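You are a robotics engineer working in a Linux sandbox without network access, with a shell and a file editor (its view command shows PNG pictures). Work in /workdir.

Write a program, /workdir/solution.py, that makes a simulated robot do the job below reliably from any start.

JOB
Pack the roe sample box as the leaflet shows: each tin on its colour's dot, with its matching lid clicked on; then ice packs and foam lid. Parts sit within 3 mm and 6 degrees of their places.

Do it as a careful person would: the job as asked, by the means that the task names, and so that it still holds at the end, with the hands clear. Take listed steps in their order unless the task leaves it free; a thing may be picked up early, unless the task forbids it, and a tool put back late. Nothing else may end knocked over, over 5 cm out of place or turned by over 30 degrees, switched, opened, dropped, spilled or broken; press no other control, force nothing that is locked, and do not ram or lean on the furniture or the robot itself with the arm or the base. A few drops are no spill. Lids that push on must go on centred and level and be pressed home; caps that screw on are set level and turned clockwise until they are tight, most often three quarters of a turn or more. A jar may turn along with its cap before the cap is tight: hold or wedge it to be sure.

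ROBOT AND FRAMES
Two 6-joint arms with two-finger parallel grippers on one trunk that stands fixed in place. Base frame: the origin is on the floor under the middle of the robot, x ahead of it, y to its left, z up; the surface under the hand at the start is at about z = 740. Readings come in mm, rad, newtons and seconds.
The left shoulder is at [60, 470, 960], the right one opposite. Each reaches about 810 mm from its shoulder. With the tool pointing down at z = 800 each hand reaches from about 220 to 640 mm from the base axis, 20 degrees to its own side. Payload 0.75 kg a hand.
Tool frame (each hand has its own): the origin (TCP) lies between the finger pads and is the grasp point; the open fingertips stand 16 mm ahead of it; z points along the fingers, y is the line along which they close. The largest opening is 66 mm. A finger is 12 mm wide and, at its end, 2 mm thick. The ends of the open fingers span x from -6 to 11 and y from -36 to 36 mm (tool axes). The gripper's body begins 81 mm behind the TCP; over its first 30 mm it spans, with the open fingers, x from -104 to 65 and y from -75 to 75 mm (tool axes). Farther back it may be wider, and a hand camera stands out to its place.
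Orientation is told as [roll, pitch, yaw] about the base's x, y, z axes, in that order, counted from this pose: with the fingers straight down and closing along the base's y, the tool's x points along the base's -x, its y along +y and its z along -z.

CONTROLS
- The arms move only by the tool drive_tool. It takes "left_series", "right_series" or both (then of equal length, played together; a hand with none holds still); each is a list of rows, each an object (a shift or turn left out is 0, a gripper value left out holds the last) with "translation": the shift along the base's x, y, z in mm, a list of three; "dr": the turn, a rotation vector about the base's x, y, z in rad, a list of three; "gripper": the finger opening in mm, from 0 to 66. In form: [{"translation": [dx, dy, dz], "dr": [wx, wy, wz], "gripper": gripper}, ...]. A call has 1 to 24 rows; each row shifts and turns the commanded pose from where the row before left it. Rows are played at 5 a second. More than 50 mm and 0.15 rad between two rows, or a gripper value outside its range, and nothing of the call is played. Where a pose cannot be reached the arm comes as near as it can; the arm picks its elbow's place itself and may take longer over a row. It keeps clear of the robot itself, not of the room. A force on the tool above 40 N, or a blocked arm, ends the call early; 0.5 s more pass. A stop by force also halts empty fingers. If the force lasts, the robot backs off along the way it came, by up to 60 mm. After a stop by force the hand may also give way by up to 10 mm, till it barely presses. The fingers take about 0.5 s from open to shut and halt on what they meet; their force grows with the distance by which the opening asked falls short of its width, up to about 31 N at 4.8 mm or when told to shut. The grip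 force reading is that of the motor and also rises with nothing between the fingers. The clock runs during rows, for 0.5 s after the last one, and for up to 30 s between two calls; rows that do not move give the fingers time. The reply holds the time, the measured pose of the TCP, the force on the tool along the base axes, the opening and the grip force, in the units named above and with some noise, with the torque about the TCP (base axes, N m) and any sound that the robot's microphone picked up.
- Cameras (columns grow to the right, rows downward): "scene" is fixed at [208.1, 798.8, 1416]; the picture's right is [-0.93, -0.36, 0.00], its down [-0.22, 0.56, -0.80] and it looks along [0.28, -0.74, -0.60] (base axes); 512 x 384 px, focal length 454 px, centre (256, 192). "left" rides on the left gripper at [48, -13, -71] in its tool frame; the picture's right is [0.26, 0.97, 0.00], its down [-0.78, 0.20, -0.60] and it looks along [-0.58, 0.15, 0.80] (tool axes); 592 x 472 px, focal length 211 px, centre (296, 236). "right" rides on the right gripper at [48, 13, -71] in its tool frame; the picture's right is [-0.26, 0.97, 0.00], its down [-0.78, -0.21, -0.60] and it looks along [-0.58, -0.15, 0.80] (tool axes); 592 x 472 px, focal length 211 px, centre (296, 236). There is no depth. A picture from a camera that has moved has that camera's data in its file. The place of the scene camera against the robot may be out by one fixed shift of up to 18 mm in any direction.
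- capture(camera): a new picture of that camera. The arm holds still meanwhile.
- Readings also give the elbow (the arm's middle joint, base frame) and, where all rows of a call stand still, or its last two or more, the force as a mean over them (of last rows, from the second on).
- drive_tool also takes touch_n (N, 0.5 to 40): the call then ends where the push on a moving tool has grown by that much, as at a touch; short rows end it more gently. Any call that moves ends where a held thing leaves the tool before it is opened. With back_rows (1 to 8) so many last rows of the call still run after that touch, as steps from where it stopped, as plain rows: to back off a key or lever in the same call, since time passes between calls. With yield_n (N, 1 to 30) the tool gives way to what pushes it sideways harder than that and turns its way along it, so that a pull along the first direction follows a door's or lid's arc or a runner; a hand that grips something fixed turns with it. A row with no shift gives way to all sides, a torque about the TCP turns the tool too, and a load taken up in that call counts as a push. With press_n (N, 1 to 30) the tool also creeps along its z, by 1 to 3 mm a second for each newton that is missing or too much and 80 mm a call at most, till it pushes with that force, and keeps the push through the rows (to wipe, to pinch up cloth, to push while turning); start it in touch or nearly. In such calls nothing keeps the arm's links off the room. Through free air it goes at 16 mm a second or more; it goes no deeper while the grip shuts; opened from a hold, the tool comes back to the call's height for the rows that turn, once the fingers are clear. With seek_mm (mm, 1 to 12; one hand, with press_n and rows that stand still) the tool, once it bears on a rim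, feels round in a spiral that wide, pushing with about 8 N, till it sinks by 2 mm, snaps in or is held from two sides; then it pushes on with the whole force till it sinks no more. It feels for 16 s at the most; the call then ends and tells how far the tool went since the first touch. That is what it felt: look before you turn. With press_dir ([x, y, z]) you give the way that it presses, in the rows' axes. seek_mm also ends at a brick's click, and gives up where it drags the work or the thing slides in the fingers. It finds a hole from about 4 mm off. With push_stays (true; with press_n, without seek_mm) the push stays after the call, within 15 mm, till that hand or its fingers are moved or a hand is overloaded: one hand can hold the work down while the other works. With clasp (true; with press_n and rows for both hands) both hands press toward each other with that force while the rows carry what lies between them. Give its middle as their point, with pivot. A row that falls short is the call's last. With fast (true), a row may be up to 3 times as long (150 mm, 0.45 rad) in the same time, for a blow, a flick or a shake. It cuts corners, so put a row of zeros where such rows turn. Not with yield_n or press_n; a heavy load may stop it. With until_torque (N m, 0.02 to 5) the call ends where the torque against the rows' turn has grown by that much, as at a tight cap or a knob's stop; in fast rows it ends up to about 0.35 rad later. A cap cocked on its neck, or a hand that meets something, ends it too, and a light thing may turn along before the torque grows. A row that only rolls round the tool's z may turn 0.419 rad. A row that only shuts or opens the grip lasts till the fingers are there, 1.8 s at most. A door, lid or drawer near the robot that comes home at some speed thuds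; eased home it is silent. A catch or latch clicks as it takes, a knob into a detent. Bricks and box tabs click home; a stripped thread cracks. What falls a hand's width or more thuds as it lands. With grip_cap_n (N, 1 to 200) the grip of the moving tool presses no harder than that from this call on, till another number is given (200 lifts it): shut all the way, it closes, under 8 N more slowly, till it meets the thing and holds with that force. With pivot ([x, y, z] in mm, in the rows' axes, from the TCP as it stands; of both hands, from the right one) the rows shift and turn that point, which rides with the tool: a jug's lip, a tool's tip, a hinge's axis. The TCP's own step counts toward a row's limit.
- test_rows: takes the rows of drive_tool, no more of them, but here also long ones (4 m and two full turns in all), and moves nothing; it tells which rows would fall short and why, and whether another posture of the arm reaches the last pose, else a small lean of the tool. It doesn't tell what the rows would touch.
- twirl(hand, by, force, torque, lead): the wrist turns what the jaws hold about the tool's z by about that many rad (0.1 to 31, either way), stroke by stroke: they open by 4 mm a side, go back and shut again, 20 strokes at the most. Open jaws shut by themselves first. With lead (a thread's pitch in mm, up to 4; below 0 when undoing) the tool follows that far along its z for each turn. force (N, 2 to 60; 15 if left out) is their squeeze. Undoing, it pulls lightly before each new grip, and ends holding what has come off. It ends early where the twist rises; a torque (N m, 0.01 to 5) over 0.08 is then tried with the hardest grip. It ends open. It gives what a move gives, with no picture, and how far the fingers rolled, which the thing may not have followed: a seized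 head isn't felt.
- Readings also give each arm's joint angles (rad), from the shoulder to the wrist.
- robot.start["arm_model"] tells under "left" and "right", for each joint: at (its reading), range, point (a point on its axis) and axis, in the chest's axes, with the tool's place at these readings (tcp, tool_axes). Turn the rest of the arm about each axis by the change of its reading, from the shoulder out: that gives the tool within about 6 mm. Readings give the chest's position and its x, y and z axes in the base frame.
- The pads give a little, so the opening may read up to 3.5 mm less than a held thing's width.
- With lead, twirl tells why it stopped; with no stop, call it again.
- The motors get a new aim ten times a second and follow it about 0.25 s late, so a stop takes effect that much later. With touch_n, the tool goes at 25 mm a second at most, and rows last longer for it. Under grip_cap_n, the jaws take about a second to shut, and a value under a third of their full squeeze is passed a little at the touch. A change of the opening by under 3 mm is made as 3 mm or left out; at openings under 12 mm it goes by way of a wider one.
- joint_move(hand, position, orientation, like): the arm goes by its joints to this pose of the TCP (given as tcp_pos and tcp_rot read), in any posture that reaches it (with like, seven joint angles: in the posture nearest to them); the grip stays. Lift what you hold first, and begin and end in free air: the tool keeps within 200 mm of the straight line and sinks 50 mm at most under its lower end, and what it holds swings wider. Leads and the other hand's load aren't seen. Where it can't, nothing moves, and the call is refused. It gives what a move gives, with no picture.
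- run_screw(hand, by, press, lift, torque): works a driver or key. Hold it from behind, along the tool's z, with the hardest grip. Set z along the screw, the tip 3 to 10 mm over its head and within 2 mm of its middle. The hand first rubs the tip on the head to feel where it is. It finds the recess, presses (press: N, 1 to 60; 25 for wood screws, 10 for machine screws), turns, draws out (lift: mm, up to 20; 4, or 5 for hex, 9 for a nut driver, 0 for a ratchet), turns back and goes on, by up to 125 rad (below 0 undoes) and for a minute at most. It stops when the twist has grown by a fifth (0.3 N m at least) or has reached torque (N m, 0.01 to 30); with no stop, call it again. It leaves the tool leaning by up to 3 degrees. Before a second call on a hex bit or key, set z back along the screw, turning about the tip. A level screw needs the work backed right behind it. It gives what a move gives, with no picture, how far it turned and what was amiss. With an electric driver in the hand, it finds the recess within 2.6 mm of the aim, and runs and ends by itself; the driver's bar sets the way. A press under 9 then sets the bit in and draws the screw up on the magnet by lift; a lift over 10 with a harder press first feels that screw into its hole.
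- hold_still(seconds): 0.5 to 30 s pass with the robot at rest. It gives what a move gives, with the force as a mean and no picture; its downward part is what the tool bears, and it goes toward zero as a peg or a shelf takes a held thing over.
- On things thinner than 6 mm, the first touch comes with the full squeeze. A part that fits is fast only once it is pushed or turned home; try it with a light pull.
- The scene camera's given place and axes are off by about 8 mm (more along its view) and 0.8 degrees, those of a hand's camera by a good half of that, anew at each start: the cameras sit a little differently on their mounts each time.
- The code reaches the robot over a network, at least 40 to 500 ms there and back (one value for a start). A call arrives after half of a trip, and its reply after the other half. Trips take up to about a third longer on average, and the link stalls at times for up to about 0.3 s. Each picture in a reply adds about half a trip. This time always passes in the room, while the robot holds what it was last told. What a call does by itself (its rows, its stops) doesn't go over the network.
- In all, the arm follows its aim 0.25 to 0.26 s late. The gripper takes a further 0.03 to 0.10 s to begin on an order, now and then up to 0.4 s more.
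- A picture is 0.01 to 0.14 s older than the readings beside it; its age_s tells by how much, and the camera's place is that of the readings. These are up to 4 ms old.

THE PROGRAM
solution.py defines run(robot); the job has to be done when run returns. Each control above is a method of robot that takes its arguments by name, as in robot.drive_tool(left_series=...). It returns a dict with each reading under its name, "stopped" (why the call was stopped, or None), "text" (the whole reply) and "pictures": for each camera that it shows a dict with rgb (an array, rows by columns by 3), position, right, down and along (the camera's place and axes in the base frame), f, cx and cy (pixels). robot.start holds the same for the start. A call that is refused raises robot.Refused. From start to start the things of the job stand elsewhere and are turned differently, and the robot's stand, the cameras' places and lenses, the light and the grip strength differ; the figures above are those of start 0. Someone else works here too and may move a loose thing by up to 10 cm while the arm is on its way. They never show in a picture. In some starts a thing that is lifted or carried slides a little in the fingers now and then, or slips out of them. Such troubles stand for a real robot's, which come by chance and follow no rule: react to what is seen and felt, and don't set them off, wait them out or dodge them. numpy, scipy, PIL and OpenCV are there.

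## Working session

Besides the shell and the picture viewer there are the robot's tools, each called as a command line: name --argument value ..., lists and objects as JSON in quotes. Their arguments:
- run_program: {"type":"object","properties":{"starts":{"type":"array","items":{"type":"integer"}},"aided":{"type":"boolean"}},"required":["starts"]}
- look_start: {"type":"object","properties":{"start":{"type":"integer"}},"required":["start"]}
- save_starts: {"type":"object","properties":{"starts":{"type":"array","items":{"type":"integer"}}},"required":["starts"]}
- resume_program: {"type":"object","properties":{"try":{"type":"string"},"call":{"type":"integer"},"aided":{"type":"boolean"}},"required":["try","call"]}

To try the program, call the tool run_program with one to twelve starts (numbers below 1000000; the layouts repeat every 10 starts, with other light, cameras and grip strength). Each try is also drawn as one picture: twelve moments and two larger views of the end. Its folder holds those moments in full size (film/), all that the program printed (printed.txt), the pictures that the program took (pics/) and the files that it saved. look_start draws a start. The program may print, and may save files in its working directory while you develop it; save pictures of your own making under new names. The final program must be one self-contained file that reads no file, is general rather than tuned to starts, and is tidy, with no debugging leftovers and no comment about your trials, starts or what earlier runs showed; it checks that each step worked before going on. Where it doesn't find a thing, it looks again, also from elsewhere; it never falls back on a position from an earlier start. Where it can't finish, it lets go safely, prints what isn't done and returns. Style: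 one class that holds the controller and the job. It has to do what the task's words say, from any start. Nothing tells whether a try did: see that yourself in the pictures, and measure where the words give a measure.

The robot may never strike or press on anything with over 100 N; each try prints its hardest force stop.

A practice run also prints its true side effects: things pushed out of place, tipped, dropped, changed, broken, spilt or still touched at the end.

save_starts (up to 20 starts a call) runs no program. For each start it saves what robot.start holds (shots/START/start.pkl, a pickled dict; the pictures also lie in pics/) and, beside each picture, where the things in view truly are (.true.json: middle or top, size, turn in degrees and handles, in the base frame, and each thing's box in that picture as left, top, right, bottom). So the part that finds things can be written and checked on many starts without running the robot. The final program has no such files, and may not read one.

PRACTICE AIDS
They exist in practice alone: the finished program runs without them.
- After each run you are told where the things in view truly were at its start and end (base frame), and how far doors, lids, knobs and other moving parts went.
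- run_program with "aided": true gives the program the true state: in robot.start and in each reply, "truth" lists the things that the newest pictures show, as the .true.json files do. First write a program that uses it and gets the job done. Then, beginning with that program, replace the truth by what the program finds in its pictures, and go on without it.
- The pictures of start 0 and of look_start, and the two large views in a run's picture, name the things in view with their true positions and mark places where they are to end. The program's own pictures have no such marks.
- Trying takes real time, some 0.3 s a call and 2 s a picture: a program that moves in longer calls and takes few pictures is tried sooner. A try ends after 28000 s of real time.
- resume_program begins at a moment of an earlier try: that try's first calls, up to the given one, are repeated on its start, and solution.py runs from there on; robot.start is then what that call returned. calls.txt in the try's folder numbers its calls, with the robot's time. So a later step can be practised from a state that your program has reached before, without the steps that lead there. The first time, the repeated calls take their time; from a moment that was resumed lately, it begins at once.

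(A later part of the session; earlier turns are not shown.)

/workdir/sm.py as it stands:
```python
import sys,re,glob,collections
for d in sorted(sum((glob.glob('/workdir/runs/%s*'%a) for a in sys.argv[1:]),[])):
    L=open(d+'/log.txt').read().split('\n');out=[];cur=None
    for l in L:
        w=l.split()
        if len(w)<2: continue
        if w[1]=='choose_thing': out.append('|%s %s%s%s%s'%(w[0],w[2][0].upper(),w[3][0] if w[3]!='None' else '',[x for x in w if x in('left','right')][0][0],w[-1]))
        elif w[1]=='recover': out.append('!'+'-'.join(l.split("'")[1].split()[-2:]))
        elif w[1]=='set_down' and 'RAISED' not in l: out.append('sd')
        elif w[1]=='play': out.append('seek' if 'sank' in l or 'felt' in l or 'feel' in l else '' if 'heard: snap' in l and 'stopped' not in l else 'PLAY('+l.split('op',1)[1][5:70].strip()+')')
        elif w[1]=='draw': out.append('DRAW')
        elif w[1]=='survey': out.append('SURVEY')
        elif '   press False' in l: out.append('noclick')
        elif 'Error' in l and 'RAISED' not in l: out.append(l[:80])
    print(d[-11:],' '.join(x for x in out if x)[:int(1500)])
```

run_program --starts '[92,93,94,95,96,97,98,99,108,109]'

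```text
start 92: the program ran to its end; ended at 1264 s after 862 calls; force stops 0; side effects: none; picture: runs/049_start92/film.png
truly, at the start (base frame, mm): orange roe tin middle [620.0, 255.0, 757.0], turned -94.0 degrees; orange roe tin middle [541.0, 172.0, 757.0], turned -134.0 degrees; black roe tin middle [466.0, 371.0, 757.0], turned -11.0 degrees; black roe tin middle [698.0, 242.0, 757.0], turned 52.0 degrees; yellow roe tin middle [534.0, 282.0, 757.0], turned 138.0 degrees; yellow roe tin middle [447.0, 177.0, 757.0], turned 24.0 degrees; small ice pack middle [308.0, -111.0, 760.0], turned -74.0 degrees; small ice pack middle [401.0, -167.0, 760.0], turned 112.0 degrees; foam box lid middle [482.0, -496.0, 762.0], turned -146.0 degrees; orange tin lid middle [364.0, 310.0, 746.0], turned -122.0 degrees; orange tin lid middle [383.0, 23.0, 746.0], turned -105.0 degrees; black tin lid middle [639.0, 405.0, 746.0], turned -14.0 degrees; black tin lid middle [330.0, 143.0, 746.0], turned 87.0 degrees; yellow tin lid middle [447.0, 465.0, 746.0], turned -172.0 degrees; yellow tin lid middle [448.0, 265.0, 746.0], turned -86.0 degrees; foam sample box middle [545.0, -50.0, 771.0], turned -90.0 degrees
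truly, at the end (base frame, mm): orange roe tin middle [512.0, 22.0, 771.0], turned -80.0 degrees; orange roe tin middle [582.0, 22.0, 771.0], turned -165.0 degrees; black roe tin middle [582.0, -48.0, 771.0], turned 97.0 degrees; black roe tin middle [512.0, -48.0, 771.0], turned 5.0 degrees; yellow roe tin middle [582.0, -118.0, 771.0], turned -65.0 degrees; small ice pack middle [547.0, 74.0, 774.0], turned -180.0 degrees; foam box lid middle [546.0, -49.0, 817.0], turned 90.0 degrees; orange tin lid middle [582.0, 21.0, 785.0], turned 146.0 degrees; orange tin lid middle [512.0, 22.0, 784.0], turned -76.0 degrees; black tin lid middle [512.0, -48.0, 784.0], turned -28.0 degrees; black tin lid middle [582.0, -48.0, 784.0], turned 73.0 degrees; yellow tin lid middle [582.0, -118.0, 785.0], turned 86.0 degrees
862 done 15

start 93: the program ran to its end; ended at 1157 s after 675 calls; force stops 0; side effects: none; picture: runs/049_start93/film.png
truly, at the start (base frame, mm): orange roe tin middle [567.0, 360.0, 757.0], turned -89.0 degrees; orange roe tin middle [643.0, 422.0, 757.0], turned -177.0 degrees; black roe tin middle [495.0, 331.0, 757.0], turned 146.0 degrees; black roe tin middle [731.0, 272.0, 757.0], turned -8.0 degrees; yellow roe tin middle [564.0, 471.0, 757.0], turned 108.0 degrees; yellow roe tin middle [301.0, 168.0, 757.0], turned -118.0 degrees; small ice pack middle [275.0, -104.0, 760.0], turned 105.0 degrees; small ice pack middle [623.0, 6.0, 760.0], turned -85.0 degrees; foam box lid middle [458.0, -408.0, 762.0], turned -131.0 degrees; orange tin lid middle [310.0, 293.0, 746.0], turned 178.0 degrees; orange tin lid middle [329.0, 63.0, 746.0], turned 107.0 degrees; black tin lid middle [350.0, 421.0, 746.0], turned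 -12.0 degrees; black tin lid middle [400.0, 239.0, 746.0], turned -98.0 degrees; yellow tin lid middle [488.0, 207.0, 746.0], turned 84.0 degrees; yellow tin lid middle [403.0, 339.0, 746.0], turned -21.0 degrees; foam sample box middle [495.0, 0.0, 771.0], turned -90.0 degrees
truly, at the end (base frame, mm): orange roe tin middle [529.0, 71.0, 771.0], turned 140.0 degrees; black roe tin middle [458.0, 2.0, 771.0], turned 129.0 degrees; black roe tin middle [529.0, 2.0, 771.0], turned -38.0 degrees; yellow roe tin middle [528.0, -68.0, 771.0], turned -162.0 degrees; small ice pack middle [494.0, 124.0, 774.0], turned -1.0 degrees; foam box lid middle [495.0, 1.0, 817.0], turned 90.0 degrees; orange tin lid middle [530.0, 71.0, 785.0], turned -123.0 degrees; orange tin lid middle [459.0, 72.0, 784.0], turned 114.0 degrees; black tin lid middle [529.0, 2.0, 785.0], turned -133.0 degrees; black tin lid middle [458.0, 2.0, 784.0], turned -97.0 degrees; yellow tin lid middle [528.0, -68.0, 784.0], turned 128.0 degrees
675 done 15

start 94: the program ran to its end; ended at 1014 s after 666 calls; force stops 0; side effects: none; picture: runs/049_start94/film.png
truly, at the start (base frame, mm): orange roe tin middle [379.0, 84.0, 757.0], turned -77.0 degrees; orange roe tin middle [514.0, -76.0, 757.0], turned -81.0 degrees; black roe tin middle [589.0, 115.0, 757.0], turned -47.0 degrees; black roe tin middle [647.0, -255.0, 757.0], turned -20.0 degrees; yellow roe tin middle [281.0, 15.0, 757.0], turned 66.0 degrees; yellow roe tin middle [512.0, 206.0, 757.0], turned -132.0 degrees; small ice pack middle [337.0, -240.0, 760.0], turned -93.0 degrees; small ice pack middle [324.0, -401.0, 760.0], turned 39.0 degrees; foam box lid middle [386.0, -681.0, 762.0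], turned -80.0 degrees; orange tin lid middle [360.0, 231.0, 746.0], turned 153.0 degrees; orange tin lid middle [276.0, -226.0, 746.0], turned -164.0 degrees; black tin lid middle [575.0, 19.0, 746.0], turned 25.0 degrees; black tin lid middle [291.0, -112.0, 746.0], turned 61.0 degrees; yellow tin lid middle [243.0, 112.0, 746.0], turned -52.0 degrees; yellow tin lid middle [383.0, -19.0, 746.0], turned 120.0 degrees; foam sample box middle [495.0, -300.0, 771.0], turned -90.0 degrees
truly, at the end (base frame, mm): orange roe tin middle [531.0, -229.0, 771.0], turned -110.0 degrees; black roe tin middle [530.0, -300.0, 771.0], turned -6.0 degrees; yellow roe tin middle [530.0, -369.0, 771.0], turned -8.0 degrees; small ice pack middle [497.0, -176.0, 774.0], turned 180.0 degrees; small ice pack middle [494.0, -421.0, 774.0], turned -1.0 degrees; foam box lid middle [496.0, -300.0, 817.0], turned 90.0 degrees; orange tin lid middle [531.0, -229.0, 784.0], turned 76.0 degrees; orange tin lid middle [461.0, -228.0, 785.0], turned -149.0 degrees; black tin lid middle [530.0, -300.0, 784.0], turned -48.0 degrees; black tin lid middle [460.0, -299.0, 784.0], turned 30.0 degrees; yellow tin lid middle [460.0, -369.0, 784.0], turned -37.0 degrees; yellow tin lid middle [530.0, -369.0, 784.0], turned 75.0 degrees; foam sample box middle [496.0, -299.0, 771.0], turned -90.0 degrees
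666 done 15

start 95: the program ran to its end; ended at 1361 s after 785 calls; force stops 0; side effects: none; picture: runs/049_start95/film.png
truly, at the start (base frame, mm): orange roe tin middle [554.0, 190.0, 757.0], turned -128.0 degrees; orange roe tin middle [552.0, 105.0, 757.0], turned 6.0 degrees; black roe tin middle [715.0, 213.0, 757.0], turned 118.0 degrees; black roe tin middle [633.0, 108.0, 757.0], turned -57.0 degrees; yellow roe tin middle [638.0, 297.0, 757.0], turned -99.0 degrees; yellow roe tin middle [553.0, 304.0, 757.0], turned -24.0 degrees; small ice pack middle [318.0, -94.0, 760.0], turned -83.0 degrees; small ice pack middle [397.0, -162.0, 760.0], turned 93.0 degrees; foam box lid middle [510.0, -538.0, 762.0], turned 159.0 degrees; orange tin lid middle [338.0, 179.0, 746.0], turned 107.0 degrees; orange tin lid middle [458.0, 73.0, 746.0], turned -51.0 degrees; black tin lid middle [446.0, 325.0, 746.0], turned 176.0 degrees; black tin lid middle [333.0, 31.0, 746.0], turned -32.0 degrees; yellow tin lid middle [355.0, 309.0, 746.0], turned -107.0 degrees; yellow tin lid middle [443.0, 161.0, 746.0], turned -14.0 degrees; foam sample box middle [545.0, -150.0, 771.0], turned -90.0 degrees
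truly, at the end (base frame, mm): orange roe tin middle [578.0, -81.0, 771.0], turned -48.0 degrees; black roe tin middle [579.0, -151.0, 771.0], turned 84.0 degrees; yellow roe tin middle [578.0, -221.0, 771.0], turned -55.0 degrees; small ice pack middle [542.0, -273.0, 774.0], turned 180.0 degrees; small ice pack middle [544.0, -28.0, 774.0], turned 0.0 degrees; foam box lid middle [542.0, -151.0, 817.0], turned -90.0 degrees; orange tin lid middle [578.0, -81.0, 784.0], turned 32.0 degrees; orange tin lid middle [508.0, -80.0, 784.0], turned -66.0 degrees; black tin lid middle [579.0, -151.0, 784.0], turned 87.0 degrees; black tin lid middle [508.0, -151.0, 784.0], turned -61.0 degrees; yellow tin lid middle [578.0, -221.0, 784.0], turned -114.0 degrees; yellow tin lid middle [508.0, -221.0, 784.0], turned -74.0 degrees; foam sample box middle [543.0, -150.0, 771.0], turned -90.0 degrees
785 done 15

start 96: the program ran to its end; ended at 988 s after 709 calls; force stops 0; side effects: none; picture: runs/049_start96/film.png
truly, at the start (base frame, mm): orange roe tin middle [352.0, 313.0, 757.0], turned 54.0 degrees; orange roe tin middle [463.0, 479.0, 757.0], turned -164.0 degrees; black roe tin middle [505.0, 383.0, 757.0], turned -14.0 degrees; black roe tin middle [645.0, 216.0, 757.0], turned -13.0 degrees; yellow roe tin middle [616.0, 328.0, 757.0], turned 94.0 degrees; yellow roe tin middle [551.0, 197.0, 757.0], turned -143.0 degrees; small ice pack middle [376.0, -35.0, 760.0], turned 170.0 degrees; small ice pack middle [378.0, -161.0, 760.0], turned -107.0 degrees; foam box lid middle [536.0, -350.0, 762.0], turned 5.0 degrees; orange tin lid middle [397.0, 50.0, 746.0], turned 47.0 degrees; orange tin lid middle [388.0, 156.0, 746.0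], turned 31.0 degrees; black tin lid middle [591.0, 418.0, 746.0], turned -34.0 degrees; black tin lid middle [481.0, 295.0, 746.0], turned 150.0 degrees; yellow tin lid middle [343.0, 467.0, 746.0], turned 43.0 degrees; yellow tin lid middle [746.0, 256.0, 746.0], turned -66.0 degrees; foam sample box middle [545.0, -50.0, 771.0], turned -90.0 degrees
truly, at the end (base frame, mm): orange roe tin middle [579.0, 23.0, 771.0], turned -36.0 degrees; black roe tin middle [579.0, -47.0, 771.0], turned -133.0 degrees; black roe tin middle [509.0, -48.0, 771.0], turned -105.0 degrees; yellow roe tin middle [580.0, -118.0, 771.0], turned 155.0 degrees; small ice pack middle [543.0, 73.0, 774.0], turned -180.0 degrees; foam box lid middle [545.0, -48.0, 817.0], turned 90.0 degrees; orange tin lid middle [509.0, 22.0, 784.0], turned 62.0 degrees; orange tin lid middle [579.0, 23.0, 784.0], turned 120.0 degrees; black tin lid middle [509.0, -48.0, 784.0], turned -109.0 degrees; black tin lid middle [579.0, -47.0, 784.0], turned 44.0 degrees; yellow tin lid middle [580.0, -118.0, 785.0], turned -70.0 degrees
709 done 15

start 97: the program ran to its end; ended at 1305 s after 777 calls; force stops 0; side effects: none; picture: runs/049_start97/film.png
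truly, at the start (base frame, mm): orange roe tin middle [537.0, 337.0, 757.0], turned -99.0 degrees; orange roe tin middle [578.0, 252.0, 757.0], turned 177.0 degrees; black roe tin middle [504.0, 166.0, 757.0], turned -141.0 degrees; black roe tin middle [678.0, 144.0, 757.0], turned -114.0 degrees; yellow roe tin middle [638.0, 327.0, 757.0], turned -164.0 degrees; yellow roe tin middle [424.0, 468.0, 757.0], turned -125.0 degrees; small ice pack middle [319.0, 120.0, 760.0], turned 176.0 degrees; small ice pack middle [320.0, -68.0, 760.0], turned 79.0 degrees; foam box lid middle [449.0, -442.0, 762.0], turned 123.0 degrees; orange tin lid middle [375.0, 260.0, 746.0], turned 103.0 degrees; orange tin lid middle [425.0, 181.0, 746.0], turned -9.0 degrees; black tin lid middle [457.0, 338.0, 746.0], turned -83.0 degrees; black tin lid middle [287.0, 196.0, 746.0], turned -51.0 degrees; yellow tin lid middle [303.0, 374.0, 746.0], turned -180.0 degrees; yellow tin lid middle [575.0, 423.0, 746.0], turned 135.0 degrees; foam sample box middle [495.0, -50.0, 771.0], turned -90.0 degrees
truly, at the end (base frame, mm): orange roe tin middle [529.0, 22.0, 771.0], turned -160.0 degrees; orange roe tin middle [460.0, 22.0, 771.0], turned 168.0 degrees; black roe tin middle [530.0, -48.0, 771.0], turned -98.0 degrees; black roe tin middle [459.0, -49.0, 771.0], turned -175.0 degrees; yellow roe tin middle [530.0, -118.0, 771.0], turned 126.0 degrees; small ice pack middle [495.0, 74.0, 774.0], turned -180.0 degrees; foam box lid middle [496.0, -48.0, 817.0], turned 90.0 degrees; orange tin lid middle [529.0, 22.0, 784.0], turned 163.0 degrees; orange tin lid middle [460.0, 22.0, 784.0], turned 34.0 degrees; black tin lid middle [530.0, -48.0, 785.0], turned -37.0 degrees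; black tin lid middle [459.0, -49.0, 784.0], turned 68.0 degrees; yellow tin lid middle [530.0, -118.0, 785.0], turned 2.0 degrees
777 done 15

start 98: the program ran to its end; ended at 1239 s after 746 calls; force stops 0; side effects: none; picture: runs/049_start98/film.png
truly, at the start (base frame, mm): orange roe tin middle [649.0, 222.0, 757.0], turned 165.0 degrees; orange roe tin middle [421.0, 380.0, 757.0], turned -79.0 degrees; black roe tin middle [771.0, 311.0, 757.0], turned 139.0 degrees; black roe tin middle [516.0, 198.0, 757.0], turned -163.0 degrees; yellow roe tin middle [676.0, 299.0, 757.0], turned 73.0 degrees; yellow roe tin middle [373.0, 301.0, 757.0], turned -89.0 degrees; small ice pack middle [274.0, -95.0, 760.0], turned 88.0 degrees; small ice pack middle [367.0, -79.0, 760.0], turned 93.0 degrees; foam box lid middle [526.0, -467.0, 762.0], turned -84.0 degrees; orange tin lid middle [343.0, 142.0, 746.0], turned 123.0 degrees; orange tin lid middle [511.0, 116.0, 746.0], turned -59.0 degrees; black tin lid middle [295.0, 397.0, 746.0], turned 80.0 degrees; black tin lid middle [291.0, 31.0, 746.0], turned 47.0 degrees; yellow tin lid middle [294.0, 226.0, 746.0], turned -83.0 degrees; yellow tin lid middle [560.0, 276.0, 746.0], turned 179.0 degrees; foam sample box middle [495.0, -100.0, 771.0], turned -90.0 degrees
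truly, at the end (base frame, mm): orange roe tin middle [528.0, -28.0, 771.0], turned 121.0 degrees; black roe tin middle [528.0, -97.0, 771.0], turned 108.0 degrees; yellow roe tin middle [527.0, -168.0, 771.0], turned -105.0 degrees; small ice pack middle [492.0, 24.0, 774.0], turned 180.0 degrees; foam box lid middle [492.0, -98.0, 817.0], turned -90.0 degrees; orange tin lid middle [528.0, -28.0, 784.0], turned 106.0 degrees; orange tin lid middle [459.0, -28.0, 785.0], turned -16.0 degrees; black tin lid middle [528.0, -97.0, 784.0], turned 81.0 degrees; black tin lid middle [458.0, -98.0, 785.0], turned 15.0 degrees; yellow tin lid middle [527.0, -168.0, 784.0], turned -99.0 degrees
746 done 15

start 99: the program ran to its end; ended at 1108 s after 791 calls; force stops 0; side effects: none; picture: runs/049_start99/film.png
truly, at the start (base frame, mm): orange roe tin middle [435.0, 111.0, 757.0], turned -158.0 degrees; orange roe tin middle [637.0, 232.0, 757.0], turned -116.0 degrees; black roe tin middle [699.0, 350.0, 757.0], turned -59.0 degrees; black roe tin middle [603.0, 97.0, 757.0], turned 178.0 degrees; yellow roe tin middle [423.0, 319.0, 757.0], turned 157.0 degrees; yellow roe tin middle [675.0, 75.0, 757.0], turned -161.0 degrees; small ice pack middle [361.0, -97.0, 760.0], turned -166.0 degrees; small ice pack middle [365.0, -285.0, 760.0], turned -159.0 degrees; foam box lid middle [527.0, -529.0, 762.0], turned 162.0 degrees; orange tin lid middle [354.0, 3.0, 746.0], turned -60.0 degrees; orange tin lid middle [361.0, 200.0, 746.0], turned 10.0 degrees; black tin lid middle [457.0, 230.0, 746.0], turned -132.0 degrees; black tin lid middle [341.0, 84.0, 746.0], turned -5.0 degrees; yellow tin lid middle [339.0, 347.0, 746.0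], turned -58.0 degrees; yellow tin lid middle [521.0, 85.0, 746.0], turned 0.0 degrees; foam sample box middle [545.0, -150.0, 771.0], turned -90.0 degrees
truly, at the end (base frame, mm): black roe tin middle [582.0, -148.0, 771.0], turned -167.0 degrees; yellow roe tin middle [582.0, -218.0, 771.0], turned 141.0 degrees; small ice pack middle [547.0, -26.0, 774.0], turned 180.0 degrees; small ice pack middle [547.0, -270.0, 774.0], turned -180.0 degrees; foam box lid middle [547.0, -148.0, 817.0], turned -90.0 degrees; orange tin lid middle [511.0, -79.0, 784.0], turned -90.0 degrees; orange tin lid middle [582.0, -78.0, 784.0], turned -20.0 degrees; black tin lid middle [512.0, -148.0, 785.0], turned 170.0 degrees; black tin lid middle [582.0, -148.0, 784.0], turned -33.0 degrees; yellow tin lid middle [582.0, -218.0, 784.0], turned -180.0 degrees; yellow tin lid middle [512.0, -218.0, 785.0], turned -59.0 degrees; foam sample box middle [547.0, -148.0, 771.0], turned -90.0 degrees
791 done 15

start 108: the program ran to its end; ended at 1159 s after 855 calls; force stops 0; side effects: none; picture: runs/049_start108/film.png
truly, at the start (base frame, mm): orange roe tin middle [649.0, 222.0, 757.0], turned 165.0 degrees; orange roe tin middle [421.0, 380.0, 757.0], turned -79.0 degrees; black roe tin middle [771.0, 311.0, 757.0], turned 139.0 degrees; black roe tin middle [516.0, 198.0, 757.0], turned -163.0 degrees; yellow roe tin middle [676.0, 299.0, 757.0], turned 73.0 degrees; yellow roe tin middle [373.0, 301.0, 757.0], turned -89.0 degrees; small ice pack middle [274.0, -95.0, 760.0], turned 88.0 degrees; small ice pack middle [367.0, -79.0, 760.0], turned 93.0 degrees; foam box lid middle [526.0, -467.0, 762.0], turned -84.0 degrees; orange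 tin lid middle [343.0, 142.0, 746.0], turned 123.0 degrees; orange tin lid middle [511.0, 116.0, 746.0], turned -59.0 degrees; black tin lid middle [295.0, 397.0, 746.0], turned 80.0 degrees; black tin lid middle [291.0, 31.0, 746.0], turned 47.0 degrees; yellow tin lid middle [294.0, 226.0, 746.0], turned -83.0 degrees; yellow tin lid middle [560.0, 276.0, 746.0], turned 179.0 degrees; foam sample box middle [495.0, -100.0, 771.0], turned -90.0 degrees
truly, at the end (base frame, mm): orange roe tin middle [532.0, -29.0, 771.0], turned 165.0 degrees; orange roe tin middle [461.0, -28.0, 771.0], turned -140.0 degrees; black roe tin middle [462.0, -98.0, 771.0], turned 128.0 degrees; black roe tin middle [532.0, -98.0, 771.0], turned 151.0 degrees; yellow roe tin middle [531.0, -168.0, 771.0], turned 126.0 degrees; small ice pack middle [496.0, 24.0, 774.0], turned 180.0 degrees; foam box lid middle [496.0, -99.0, 817.0], turned -90.0 degrees; orange tin lid middle [532.0, -29.0, 784.0], turned 110.0 degrees; orange tin lid middle [461.0, -28.0, 784.0], turned -150.0 degrees; black tin lid middle [532.0, -98.0, 785.0], turned 98.0 degrees; black tin lid middle [462.0, -98.0, 785.0], turned 6.0 degrees; yellow tin lid middle [531.0, -168.0, 785.0], turned 87.0 degrees
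855 done 15

start 109: the program ran to its end; ended at 1239 s after 790 calls; force stops 0; side effects: none; picture: runs/049_start109/film.png
truly, at the start (base frame, mm): orange roe tin middle [435.0, 111.0, 757.0], turned -158.0 degrees; orange roe tin middle [637.0, 232.0, 757.0], turned -116.0 degrees; black roe tin middle [699.0, 350.0, 757.0], turned -59.0 degrees; black roe tin middle [603.0, 98.0, 757.0], turned 178.0 degrees; yellow roe tin middle [423.0, 319.0, 757.0], turned 157.0 degrees; yellow roe tin middle [675.0, 75.0, 757.0], turned -161.0 degrees; small ice pack middle [361.0, -97.0, 760.0], turned -166.0 degrees; small ice pack middle [365.0, -285.0, 760.0], turned -159.0 degrees; foam box lid middle [527.0, -529.0, 762.0], turned 162.0 degrees; orange tin lid middle [354.0, 3.0, 746.0], turned -60.0 degrees; orange tin lid middle [361.0, 200.0, 746.0], turned 10.0 degrees; black tin lid middle [457.0, 230.0, 746.0], turned -132.0 degrees; black tin lid middle [341.0, 84.0, 746.0], turned -5.0 degrees; yellow tin lid middle [338.0, 348.0, 746.0], turned -58.0 degrees; yellow tin lid middle [521.0, 85.0, 746.0], turned 0.0 degrees; foam sample box middle [545.0, -150.0, 771.0], turned -90.0 degrees
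truly, at the end (base frame, mm): black roe tin middle [580.0, -150.0, 771.0], turned 42.0 degrees; yellow roe tin middle [581.0, -220.0, 771.0], turned 52.0 degrees; small ice pack middle [543.0, -29.0, 774.0], turned -179.0 degrees; small ice pack middle [546.0, -273.0, 774.0], turned -179.0 degrees; foam box lid middle [545.0, -150.0, 817.0], turned -89.0 degrees; orange tin lid middle [509.0, -81.0, 784.0], turned -90.0 degrees; black tin lid middle [509.0, -151.0, 784.0], turned 169.0 degrees; black tin lid middle [580.0, -150.0, 784.0], turned -33.0 degrees; yellow tin lid middle [581.0, -220.0, 785.0], turned -179.0 degrees; yellow tin lid middle [511.0, -222.0, 784.0], turned -58.0 degrees; foam sample box middle [545.0, -151.0, 771.0], turned -89.0 degrees
790 done 15
```

```bash
cd /workdir && python3 sm.py 049 && for d in runs/049_start*; do cat $d/printed.txt; done
```

```text
49_start108 SURVEY |77 Tol35 !been-seen |86 Tol35 |115 Tol20 |144 Tbl15 sd |165 Tbr25 |196 Tyl15 sd |219 Tyr20 |250 Tyl25 sd !the-fingers |273 Tyl25 sd |293 Tyr20 |323 Tbl45 sd |345 Tbr20 |376 Lbr10 |412 Lor35 |450 Lol30 !go-in !go-in !go-in sd |514 Lor15 |553 Lyl15 sd |576 Lyr10 !go-in |627 Lyl15 sd |650 Lyr10 |688 Lbl15 sd |711 Lbr25 |748 Pr0 |781 Pl20 |813 Cr30
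49_start109 SURVEY |78 Tor35 |109 Tyl15 sd |130 Tyr0 |161 Tol25 sd |182 Tor15 |213 Tbl25 sd |235 Tbr10 |266 Tbl30 sd |287 Tbr20 |319 Tyl45 sd |340 Tyr15 |371 Lor20 |408 Lbr25 |446 Lyl20 sd |469 Lyr5 |509 Lbl15 sd |532 Lbr10 |571 Lol15 sd |594 Lor30 |633 Lyl15 sd |655 Lyr15 |691 Pr5 |722 Pr25 seek |754 Cr20
049_start92 SURVEY |77 Tol20 !been-seen |90 Tol20 seek !go-in |137 Tol35 !go-in |181 Tbl45 !go-in !go-in sd |233 Tbr20 |264 Tbl45 !go-in sd |303 Tbr35 |333 Tyl15 sd |354 Tyr15 |385 Tyl15 sd |406 Tyr25 seek |440 Lol25 |478 Lbr35 !go-in |534 Lol40 |573 Lbl30 |612 Lyl15 sd |633 Lyr15 |672 Lyl15 sd |696 Lyr25 |733 Pr15 |763 Pl30 sd |786 Pl25 |817 Cr40
049_start93 SURVEY |78 Tol10 |108 Tol25 seek |139 Tbl20 |169 Tyr35 |200 Tbl35 |229 Tyl25 seek !go-in sd |270 Tyr10 |300 Lol10 |339 Lol25 |377 Lbl15 |415 Lbl30 |453 Lyl45 !go-in |505 Lyl30 |545 Pr10 |578 Pl38 DRAW |603 Pl20 |634 Cr40
049_start94 SURVEY |79 Tyr5 |110 Tor15 |138 Tbr25 |166 Tor25 !been-seen |181 Tor5 |210 Tyl15 sd |232 Tyr0 |262 Tbl25 sd |283 Tbr0 |313 Lbr0 |350 Lyr10 |387 Lor0 |424 Lyr30 |463 Lbr45 |501 Lol15 sd |523 Lor5 |563 Pr0 |594 Pr5 |625 Cr5
049_start95 SURVEY |78 Tyl20 sd |99 Tyr10 |128 Tol20 sd |151 Tor15 |181 Tyl15 sd |202 Tyr15 |231 Tol20 sd |252 Tor30 |287 Tbl30 sd |308 Tbr10 |337 Tbl35 sd |359 Tbr20 seek |391 Lbr15 |428 Lor45 |465 Lor35 |502 Lyl15 sd |524 Lyr10 |563 Lbl15 sd |585 Lbr20 |623 Lyl15 sd |645 Lyr15 |684 Pr0 |715 Pr25 |746 Cr20
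049_start96 SURVEY |77 Tol20 |106 Tol40 |134 Tbl45 |165 Tyl20 sd |186 Tyr15 |216 Tyl20 sd |238 Tyr25 |269 Tbl25 sd |290 Tbr20 |320 Lol25 |359 Lol40 !go-in |410 Lbl35 |446 Lbl45 |484 Lyl15 sd |507 Lyr15 |545 Lyl45 sd |567 Lyr30 |606 Pr15 |637 Pl25 |671 Cr25
049_start97 SURVEY |77 Tol20 !the-fingers |99 Tol20 |128 Tol30 !the-fingers |149 Tol30 seek !go-in |195 Tbl40 !go-in seek |242 Tbl50 |272 Tyl20 sd |294 Tyr10 |323 Tyl15 sd |344 Tyr15 |374 Lol20 |413 Lol30 |451 Lbl40 |488 Lbl35 |526 Lyl15 sd |549 Lyr10 |590 Lyl15 sd |614 Lyr15 |651 Pr5 |681 Pl20 !the-fingers |705 Pl20 |737 Cr35
049_start98 SURVEY |77 Tol35 |105 Tol20 seek |135 Tbl45 sd |156 Tbr25 |186 Tyl15 sd |208 Tyr20 |238 Tyl25 sd |259 Tyr20 |289 Tbl45 !been-seen |297 Tbl45 sd |318 Tbr25 |348 Lbr10 |383 Lor35 |419 Lol30 |456 Lyl15 sd |478 Lyr10 |517 Lyl15 sd |540 Lyr15 |579 Lbl15 sd |601 Lbr25 |641 Pr0 |672 Pl26 seek |707 Cr30
049_start99 SURVEY |78 Tor35 |109 Tyl15 sd |131 Tyr0 |162 Tol25 sd |183 Tor15 |214 Tbl25 sd |237 Tbr10 |269 Tbl30 sd |290 Tbr25 |319 Tyl45 sd |341 Tyr15 |373 Lor20 |411 Lbr25 |449 Lyl20 sd |471 Lyr5 |510 Lbl15 sd |533 Lbr10 |569 Lol15 sd |592 Lor30 |630 Lyl15 sd |652 Lyr15 |690 Pr5 |721 Pr25 seek |756 Cr20
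855 done 15
790 done 15
862 done 15
675 done 15
666 done 15
785 done 15
709 done 15
777 done 15
746 done 15
791 done 15
```

View /workdir/runs/049_start98/film.png

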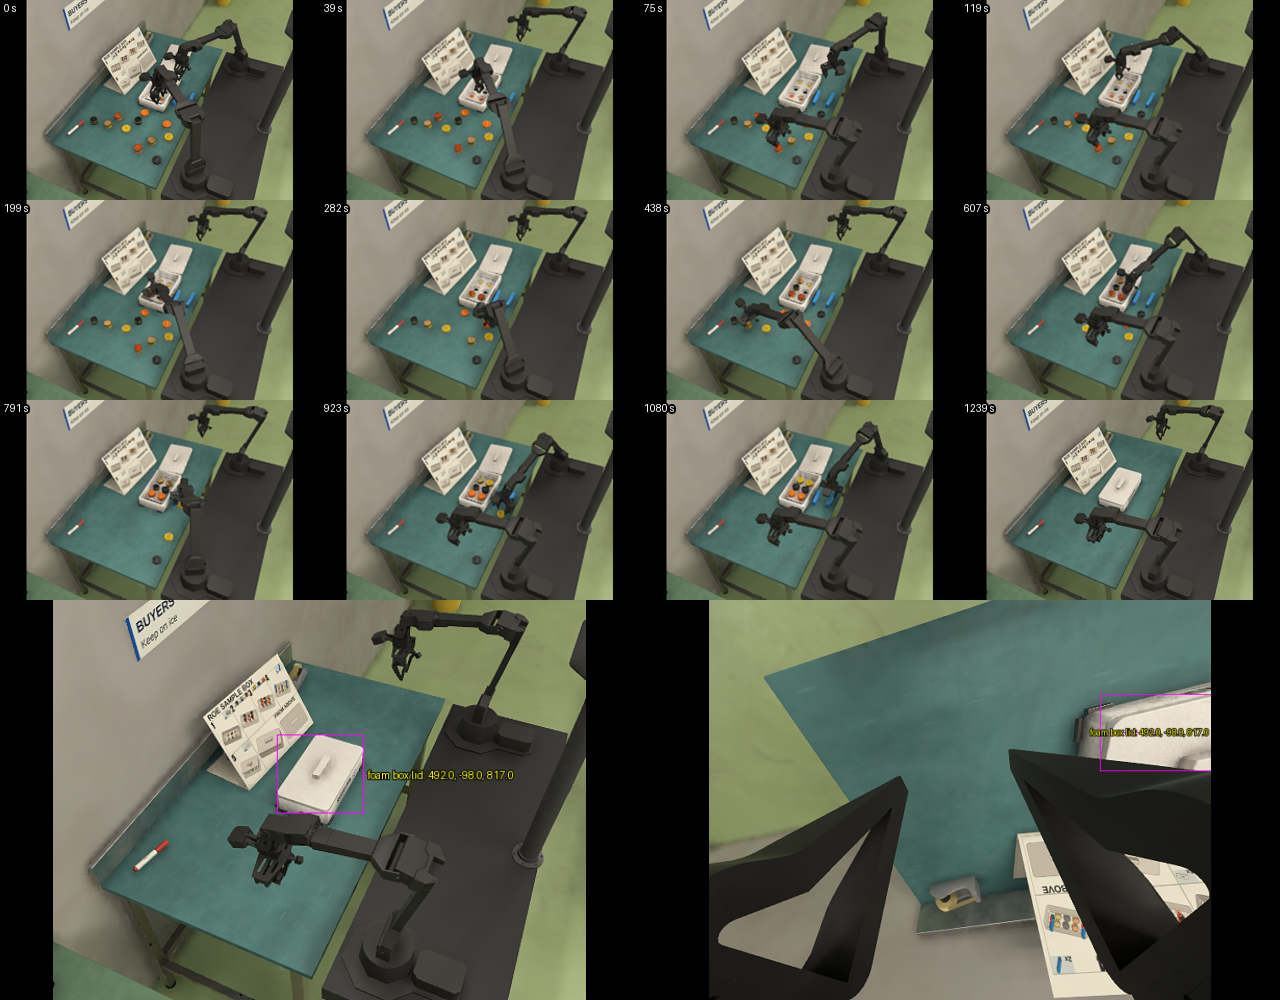

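```bash
cd /workdir && awk '$1>=90 && $1<=300' runs/049_start92/log.txt | grep -v "learn\|detour\|approach\|look_round" | cut -c1-200 | head -120
```

```text
90 pick RAISED RuntimeError('it was not where it had been seen')
90 recover RuntimeError('it was not where it had been seen')
90 pick 
90   choose_thing tin orange [616. 256.] left cost 3.9 tilt 20
99   lower True [-2.7 -0.3  1.1  0.4  0.2 -1.1] F[-3.  0.  4.] op65.9  
100   pick held [ 6.3  0.  38. ] op 44.3
100 insert tin [-70. -35.] left
103   align True box 0.90/328 cont - held 0.83/76 rel(rad,tan,z) [  1.9 -12.   61.1] lean 0.8 yaw 60.3 inhand [ 7.3  0.  35.5] 
105   align True box 0.88/267 cont - held 0.84/77 rel(rad,tan,z) [ 3.5 -9.5 42.5] lean 0.3 yaw 60.2 inhand [ 7.2  0.2 35.8] 
106   sink [-1.3 -0.5 -2.1  0.1 -0.  -0. ] F[ 4. -4.  3.] op44.3  
107   sink [ 0.1  0.6  0.7  0.1 -0.1  0.1] F[ 2. -1.  4.] op44.3  
108   sink [-0.5 -1.3  0.5  0.  -0.3 -0. ] F[-2.  2.  3.] op44.3  
109   align True box 0.89/177 cont - held 0.78/72 rel(rad,tan,z) [ 0.7 -3.8 21.5] lean 0.3 yaw 60.1 inhand [ 7.5  0.  35.4] 
110   sink [0.2 0.9 0.6 0.3 0.2 0.1] F[-1.  1.  3.] op44.3  
111   sink [ 0.2 -0.4  1.2  0.3  0.2  0.1] F[-0.  1.  3.] op44.3  
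112   sink [ 0.3 -0.3  0.3  0.2  0.1  0. ] F[ 3. -2.  5.] op44.3  
113   align True box 0.85/155 cont - held 0.82/74 rel(rad,tan,z) [ 0.5  0.6 12.8] lean 0.2 yaw 60.1 inhand [ 7.5 -0.1 35.4] 
114   sink [ 2.2 -1.5  7.3 -0.4 -0.5 -0.1] F[  9. -10.  10.] op44.3  
115   sink [ 2.7 -1.7  7.  -0.8 -1.1 -0.3] F[  8. -10.  13.] op44.3  
116   play F[ 7. -6.  2.] op44.3 stopped in row 3 (left hand): it sank and bears again, or is held from two sides; the comm 
117   sink [ 0.9 -0.9  5.3 -0.7 -0.7  0. ] F[ 5. -6.  4.] op44.3  
118   sink [ 0.4 -0.6  5.1 -0.9 -0.8  0. ] F[ 2. -3.  8.] op44.3  
119   sink [ 0.9 -0.6  4.  -1.2 -1.1  0. ] F[-4.  4.  9.] op44.3  
119   enter_seat False lean 1.6
119   insert False
119 recover RuntimeError('it did not go in')
119 insert tin [-70. -35.] left
121   align True box 0.89/252 cont - held 0.86/79 rel(rad,tan,z) [  3.2 -13.8  45.6] lean 4.8 yaw 59.9 inhand [ 4.5  0.3 36.1] 
123   align True box 0.88/253 cont - held 0.84/78 rel(rad,tan,z) [ 1.2 -8.2 47.6] lean 0.5 yaw 59.9 inhand [ 4.4  0.5 36.2] 
124   sink [ 0.4 -2.4  6.5 -0.7 -0.7 -0.1] F[ 2. -4.  4.] op44.3  
125   sink [-0.   2.9 -6.9 -0.3 -0.4 -0. ] F[ 8. -8.  1.] op44.3  
126   sink [-1.   1.9 -1.5 -0.2 -0.3 -0.1] F[-15.  17.  -2.] op44.3  
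127   align True box 0.78/159 cont - held 0.79/73 rel(rad,tan,z) [-2.9 -2.6 21.9] lean 0.3 yaw 59.9 inhand [ 4.8  0.3 35.7] 
128   sink [-0.4 -0.8  3.4  0.1 -0.4 -0.1] F[-18.  18.   0.] op44.3  
129   sink [ 0.6 -1.5  1.5 -0.1 -0.6 -0.1] F[ 4. -6.  3.] op44.3  
130   sink [-1.2  1.  -3.9  0.2 -0.3 -0.1] F[ 9. -9.  1.] op44.3  
131   align True box 0.74/143 cont - held 0.72/68 rel(rad,tan,z) [-0.2  0.3  7.6] lean 1.4 yaw 59.9 inhand [ 3.3  0.1 37.3] 
132   sink [ 0.5 -0.1  0.1 -1.  -1.  -0.2] F[ 9. -9.  1.] op44.3  
133   sink [ 0.6 -0.9  4.7 -1.3 -1.2 -0. ] F[-4.  4.  3.] op44.3  
134   sink [ 0.7 -0.8  1.2 -1.5 -1.3 -0. ] F[-4.  1.  5.] op44.3  
134   enter_seat True lean 2.0
134   insert True
137   sight_seated box 0.91/313 top 0.92/72 [-0.2  0.   0.1 -0.3 -0.2 -0. ] 
137 pick 
137   choose_thing tin orange [608. 193.] left cost 4.0 tilt 35
147   lower True [ 1.8 -0.7  0.3  0.2  0.   0.6] F[-13.   7.   3.] op65.9  
148   pick held [14.3 -0.  33.3] op 44.6
148 insert tin [-70.  35.] left
151   align True box 0.96/400 cont 0.00/0 held 0.54/82 rel(rad,tan,z) [  5.3 -12.4  61.5] lean 0.6 yaw 45.0 inhand [15.  -0.4 31. ] 
153   align True box 0.92/307 cont 0.86/18 held 0.84/75 rel(rad,tan,z) [ 0.7 -6.7 35. ] lean 0.7 yaw 45.2 inhand [15.4 -0.1 30.4] 
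154   sink [-1.6  0.8  0.2  0.2  0.6  0.2] F[-18.  15.   3.] op44.6  
155   sink [-1.   1.1 -0.1  0.4  1.1  0.1] F[-16.  13.   3.] op44.6  
156   sink [ 0.1  0.7 -0.9  0.5  1.1  0.2] F[-17.  13.   2.] op44.6  
157   align True box 0.90/249 cont 0.83/19 held 0.84/75 rel(rad,tan,z) [ 1.2 -2.  21.7] lean 1.2 yaw 45.2 inhand [15.5 -0.1 30.2] 
158   sink [-0.3 -0.7  0.6  0.2  1.1  0.2] F[-17.  13.   3.] op44.6  
159   sink [ 1.6 -2.1  4.2 -0.3  0.7  0.1] F[ 5. -4.  3.] op44.6  
160   sink [ 1.  -1.  -0.2 -0.3  0.4 -0.1] F[ 11. -10.   3.] op44.6  
161   align True box 0.93/195 cont 0.73/19 held 0.87/77 rel(rad,tan,z) [ 1.5  0.2 12.5] lean 0.6 yaw 45.0 inhand [15.6 -0.2 30.2] 
162   sink [ 2.3 -2.1  7.5 -0.7  0.  -0.2] F[ 12. -11.   6.] op44.6  
163   sink [ 2.7 -2.4  7.2 -1.2 -0.7 -0.3] F[ 12. -10.  10.] op44.6  
164   enter_seat False lean 1.4
164   insert False
164 recover RuntimeError('it did not go in')
164 insert tin [-70.  35.] left
165   cross miss [ 1. -4. 21. -1. -3. -1.]
166   align True box 0.94/319 cont 0.81/17 held 0.76/69 rel(rad,tan,z) [  2.5 -12.4  38.4] lean 1.9 yaw 45.9 inhand [13.5 -0.1 31.4] 
168   align True box 0.94/346 cont 0.95/18 held 0.76/68 rel(rad,tan,z) [ 1.  -9.2 47.8] lean 0.7 yaw 45.1 inhand [13.4 -0.2 31.5] 
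169   sink [-0.1 -2.3  6.8 -0.4 -1.1 -0.1] F[ 1. -3.  3.] op44.6  
170   sink [ 1.6  0.4  1.9 -0.6 -1.1 -0.1] F[ 3. -2.  4.] op44.6  
171   sink [-0.3  0.2 -0.2 -0.5 -1.  -0.1] F[ 1. -0.  4.] op44.6  
172   align True box 0.88/231 cont 0.84/21 held 0.82/74 rel(rad,tan,z) [-0.7 -2.1 22.2] lean 1.0 yaw 45.0 inhand [13.7 -0.2 31.1] 
173   sink [-1.4 -0.2 -1.4 -0.3 -0.8 -0.2] F[-5.  4.  4.] op44.6  
174   sink [-0.3 -1.3  2.1 -0.5 -1.  -0.2] F[ 2. -2.  4.] op44.6  
175   sink [ 0.2 -0.8 -1.1 -0.4 -0.9 -0.2] F[ 3. -3.  3.] op44.6  
176   align True box 0.85/152 cont 0.88/23 held 0.80/72 rel(rad,tan,z) [-1.3  0.6 11.6] lean 1.5 yaw 45.0 inhand [14.3 -0.3 30.6] 
177   sink [-1.3  1.3  1.3 -1.3 -0.9 -0.1] F[ 3. -3.  4.] op44.6  
178   sink [ 0.4 -0.6  2.4 -1.4 -1.1 -0. ] F[-3.  2.  6.] op44.6  
178   enter_seat True lean 1.8
178   insert True
181   sight_seated box 0.91/267 top 0.86/67 [-0.3 -0.2 -0.1  0.3 -0.1 -0. ] 
181 pick 
181   choose_thing tin black [699. 245.] left cost 7.4 tilt 45
191   lower True [ 0.4  0.5 -0.3  0.1 -0.   0.9] F[-12.   5.   6.] op65.5  
192   pick held [16.7  0.  30.7] op 44.6
192 insert tin [ 0. 35.] left
195   align True box 0.89/227 cont 1.00/20 held 0.70/101 rel(rad,tan,z) [  8.9 -11.7  64.2] lean 0.5 yaw 45.4 inhand [16.4 -0.1 28.5] 
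197   align True box 0.91/220 cont 0.97/31 held 0.71/103 rel(rad,tan,z) [ 0.3 -8.3 31.9] lean 1.0 yaw 45.1 inhand [16.4 -0.2 28.5] 
198   sink [-2.1  1.7  0.4  0.8  0.9 -0.1] F[-19.  19.   2.] op44.6  
199   sink [ 0.2 -0.5  0.6  0.8  1.  -0.1] F[-16.  16.   3.] op44.6  
200   sink [ 0.2 -0.5  0.6  0.9  1.1 -0.2] F[-12.  11.   4.] op44.6  
201   align True box 0.93/203 cont 1.00/32 held 0.71/103 rel(rad,tan,z) [ 2.8 -2.4 23. ] lean 1.3 yaw 45.0 inhand [16.3 -0.2 28.6] 
202   sink [-0.3  0.4 -4.5  0.9  1.1 -0.2] F[ 11. -10.  -2.] op44.6  
203   sink [-0.9  0.  -2.5  1.   1.2 -0.1] F[-7.  7. -0.] op44.6  
204   sink [-0.9 -0.5  0.6  1.   1.2 -0.1] F[-3.  1. -0.] op44.6  
205   align True box 0.90/168 cont 0.91/31 held 0.75/107 rel(rad,tan,z) [-1.7 -0.3 13.3] lean 2.1 yaw 45.0 inhand [17.3 -0.1 27.1] 
206   sink [ 1.1 -0.6  8.   1.1  1.2 -0.1] F[-20.  19.   4.] op44.6  
207   sink [ 3.3 -2.7  7.2  0.2  0.4 -0.2] F[ 13. -14.   5.] op44.6  
208   enter_seat False lean 1.1
208   insert False
208 recover RuntimeError('it did not go in')
208 insert tin [ 0. 35.] left
209   cross miss [  2. -10.  26.  -2.  -2.  -1.]
210   align True box 0.92/218 cont 0.97/33 held 0.73/104 rel(rad,tan,z) [-1.2 -8.  33. ] lean 0.5 yaw 46.0 inhand [15.1 -0.2 28.9] 
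212   align True box 0.90/244 cont 1.00/27 held 0.71/102 rel(rad,tan,z) [ 4.7 -8.6 50.9] lean 0.6 yaw 44.9 inhand [15.1 -0.1 28.9] 
213   sink [-2.2  1.5 -8.1  0.1 -0.  -0.2] F[ 14. -13.  -2.] op44.6  
214   sink [ 0.6  0.1  5.8 -0.2 -0.2 -0.1] F[-18.  17.   2.] op44.6  
215   sink [ 3.2 -1.9  8.1 -0.6 -0.6 -0.2] F[-1.  0.  4.] op44.6  
216   align True box 0.92/225 cont 0.97/31 held 0.73/106 rel(rad,tan,z) [ 3.8 -1.4 30.5] lean 1.0 yaw 45.0 inhand [15.  -0.2 29. ] 
217   sink [-1.2  1.  -6.6 -0.7 -0.4 -0.1] F[ 17. -18.   0.] op44.6  
218   sink [-1.6  0.1 -3.4 -0.7 -0.4 -0.1] F[ 13. -14.  -3.] op44.6  
219   sink [-2.1 -0.7 -0.4 -0.7 -0.3 -0.2] F[ 2. -3. -1.] op44.6  
220   align True box 0.92/170 cont 0.98/41 held 0.75/108 rel(rad,tan,z) [-3.  -1.4 12.3] lean 0.2 yaw 45.0 inhand [15.7  0.  28.1] 
221   sink [ 1.6  0.6  7.5 -0.1 -0.3 -0.1] F[-20.  19.   4.] op44.6  
222   sink [ 3.  -0.4  7.7 -0.5 -0.7 -0.1] F[-1.  1.  5.] op44.6  
223   enter_seat False lean 2.2
223   insert False
223 recover RuntimeError('it did not go in')
223 set_down 
223   choose_spot [395. -55.]
228   sink [ 0.4 -0.6  0.2 -0.5 -0.3  0.2] F[ 0. -1.  4.] op44.6  
```

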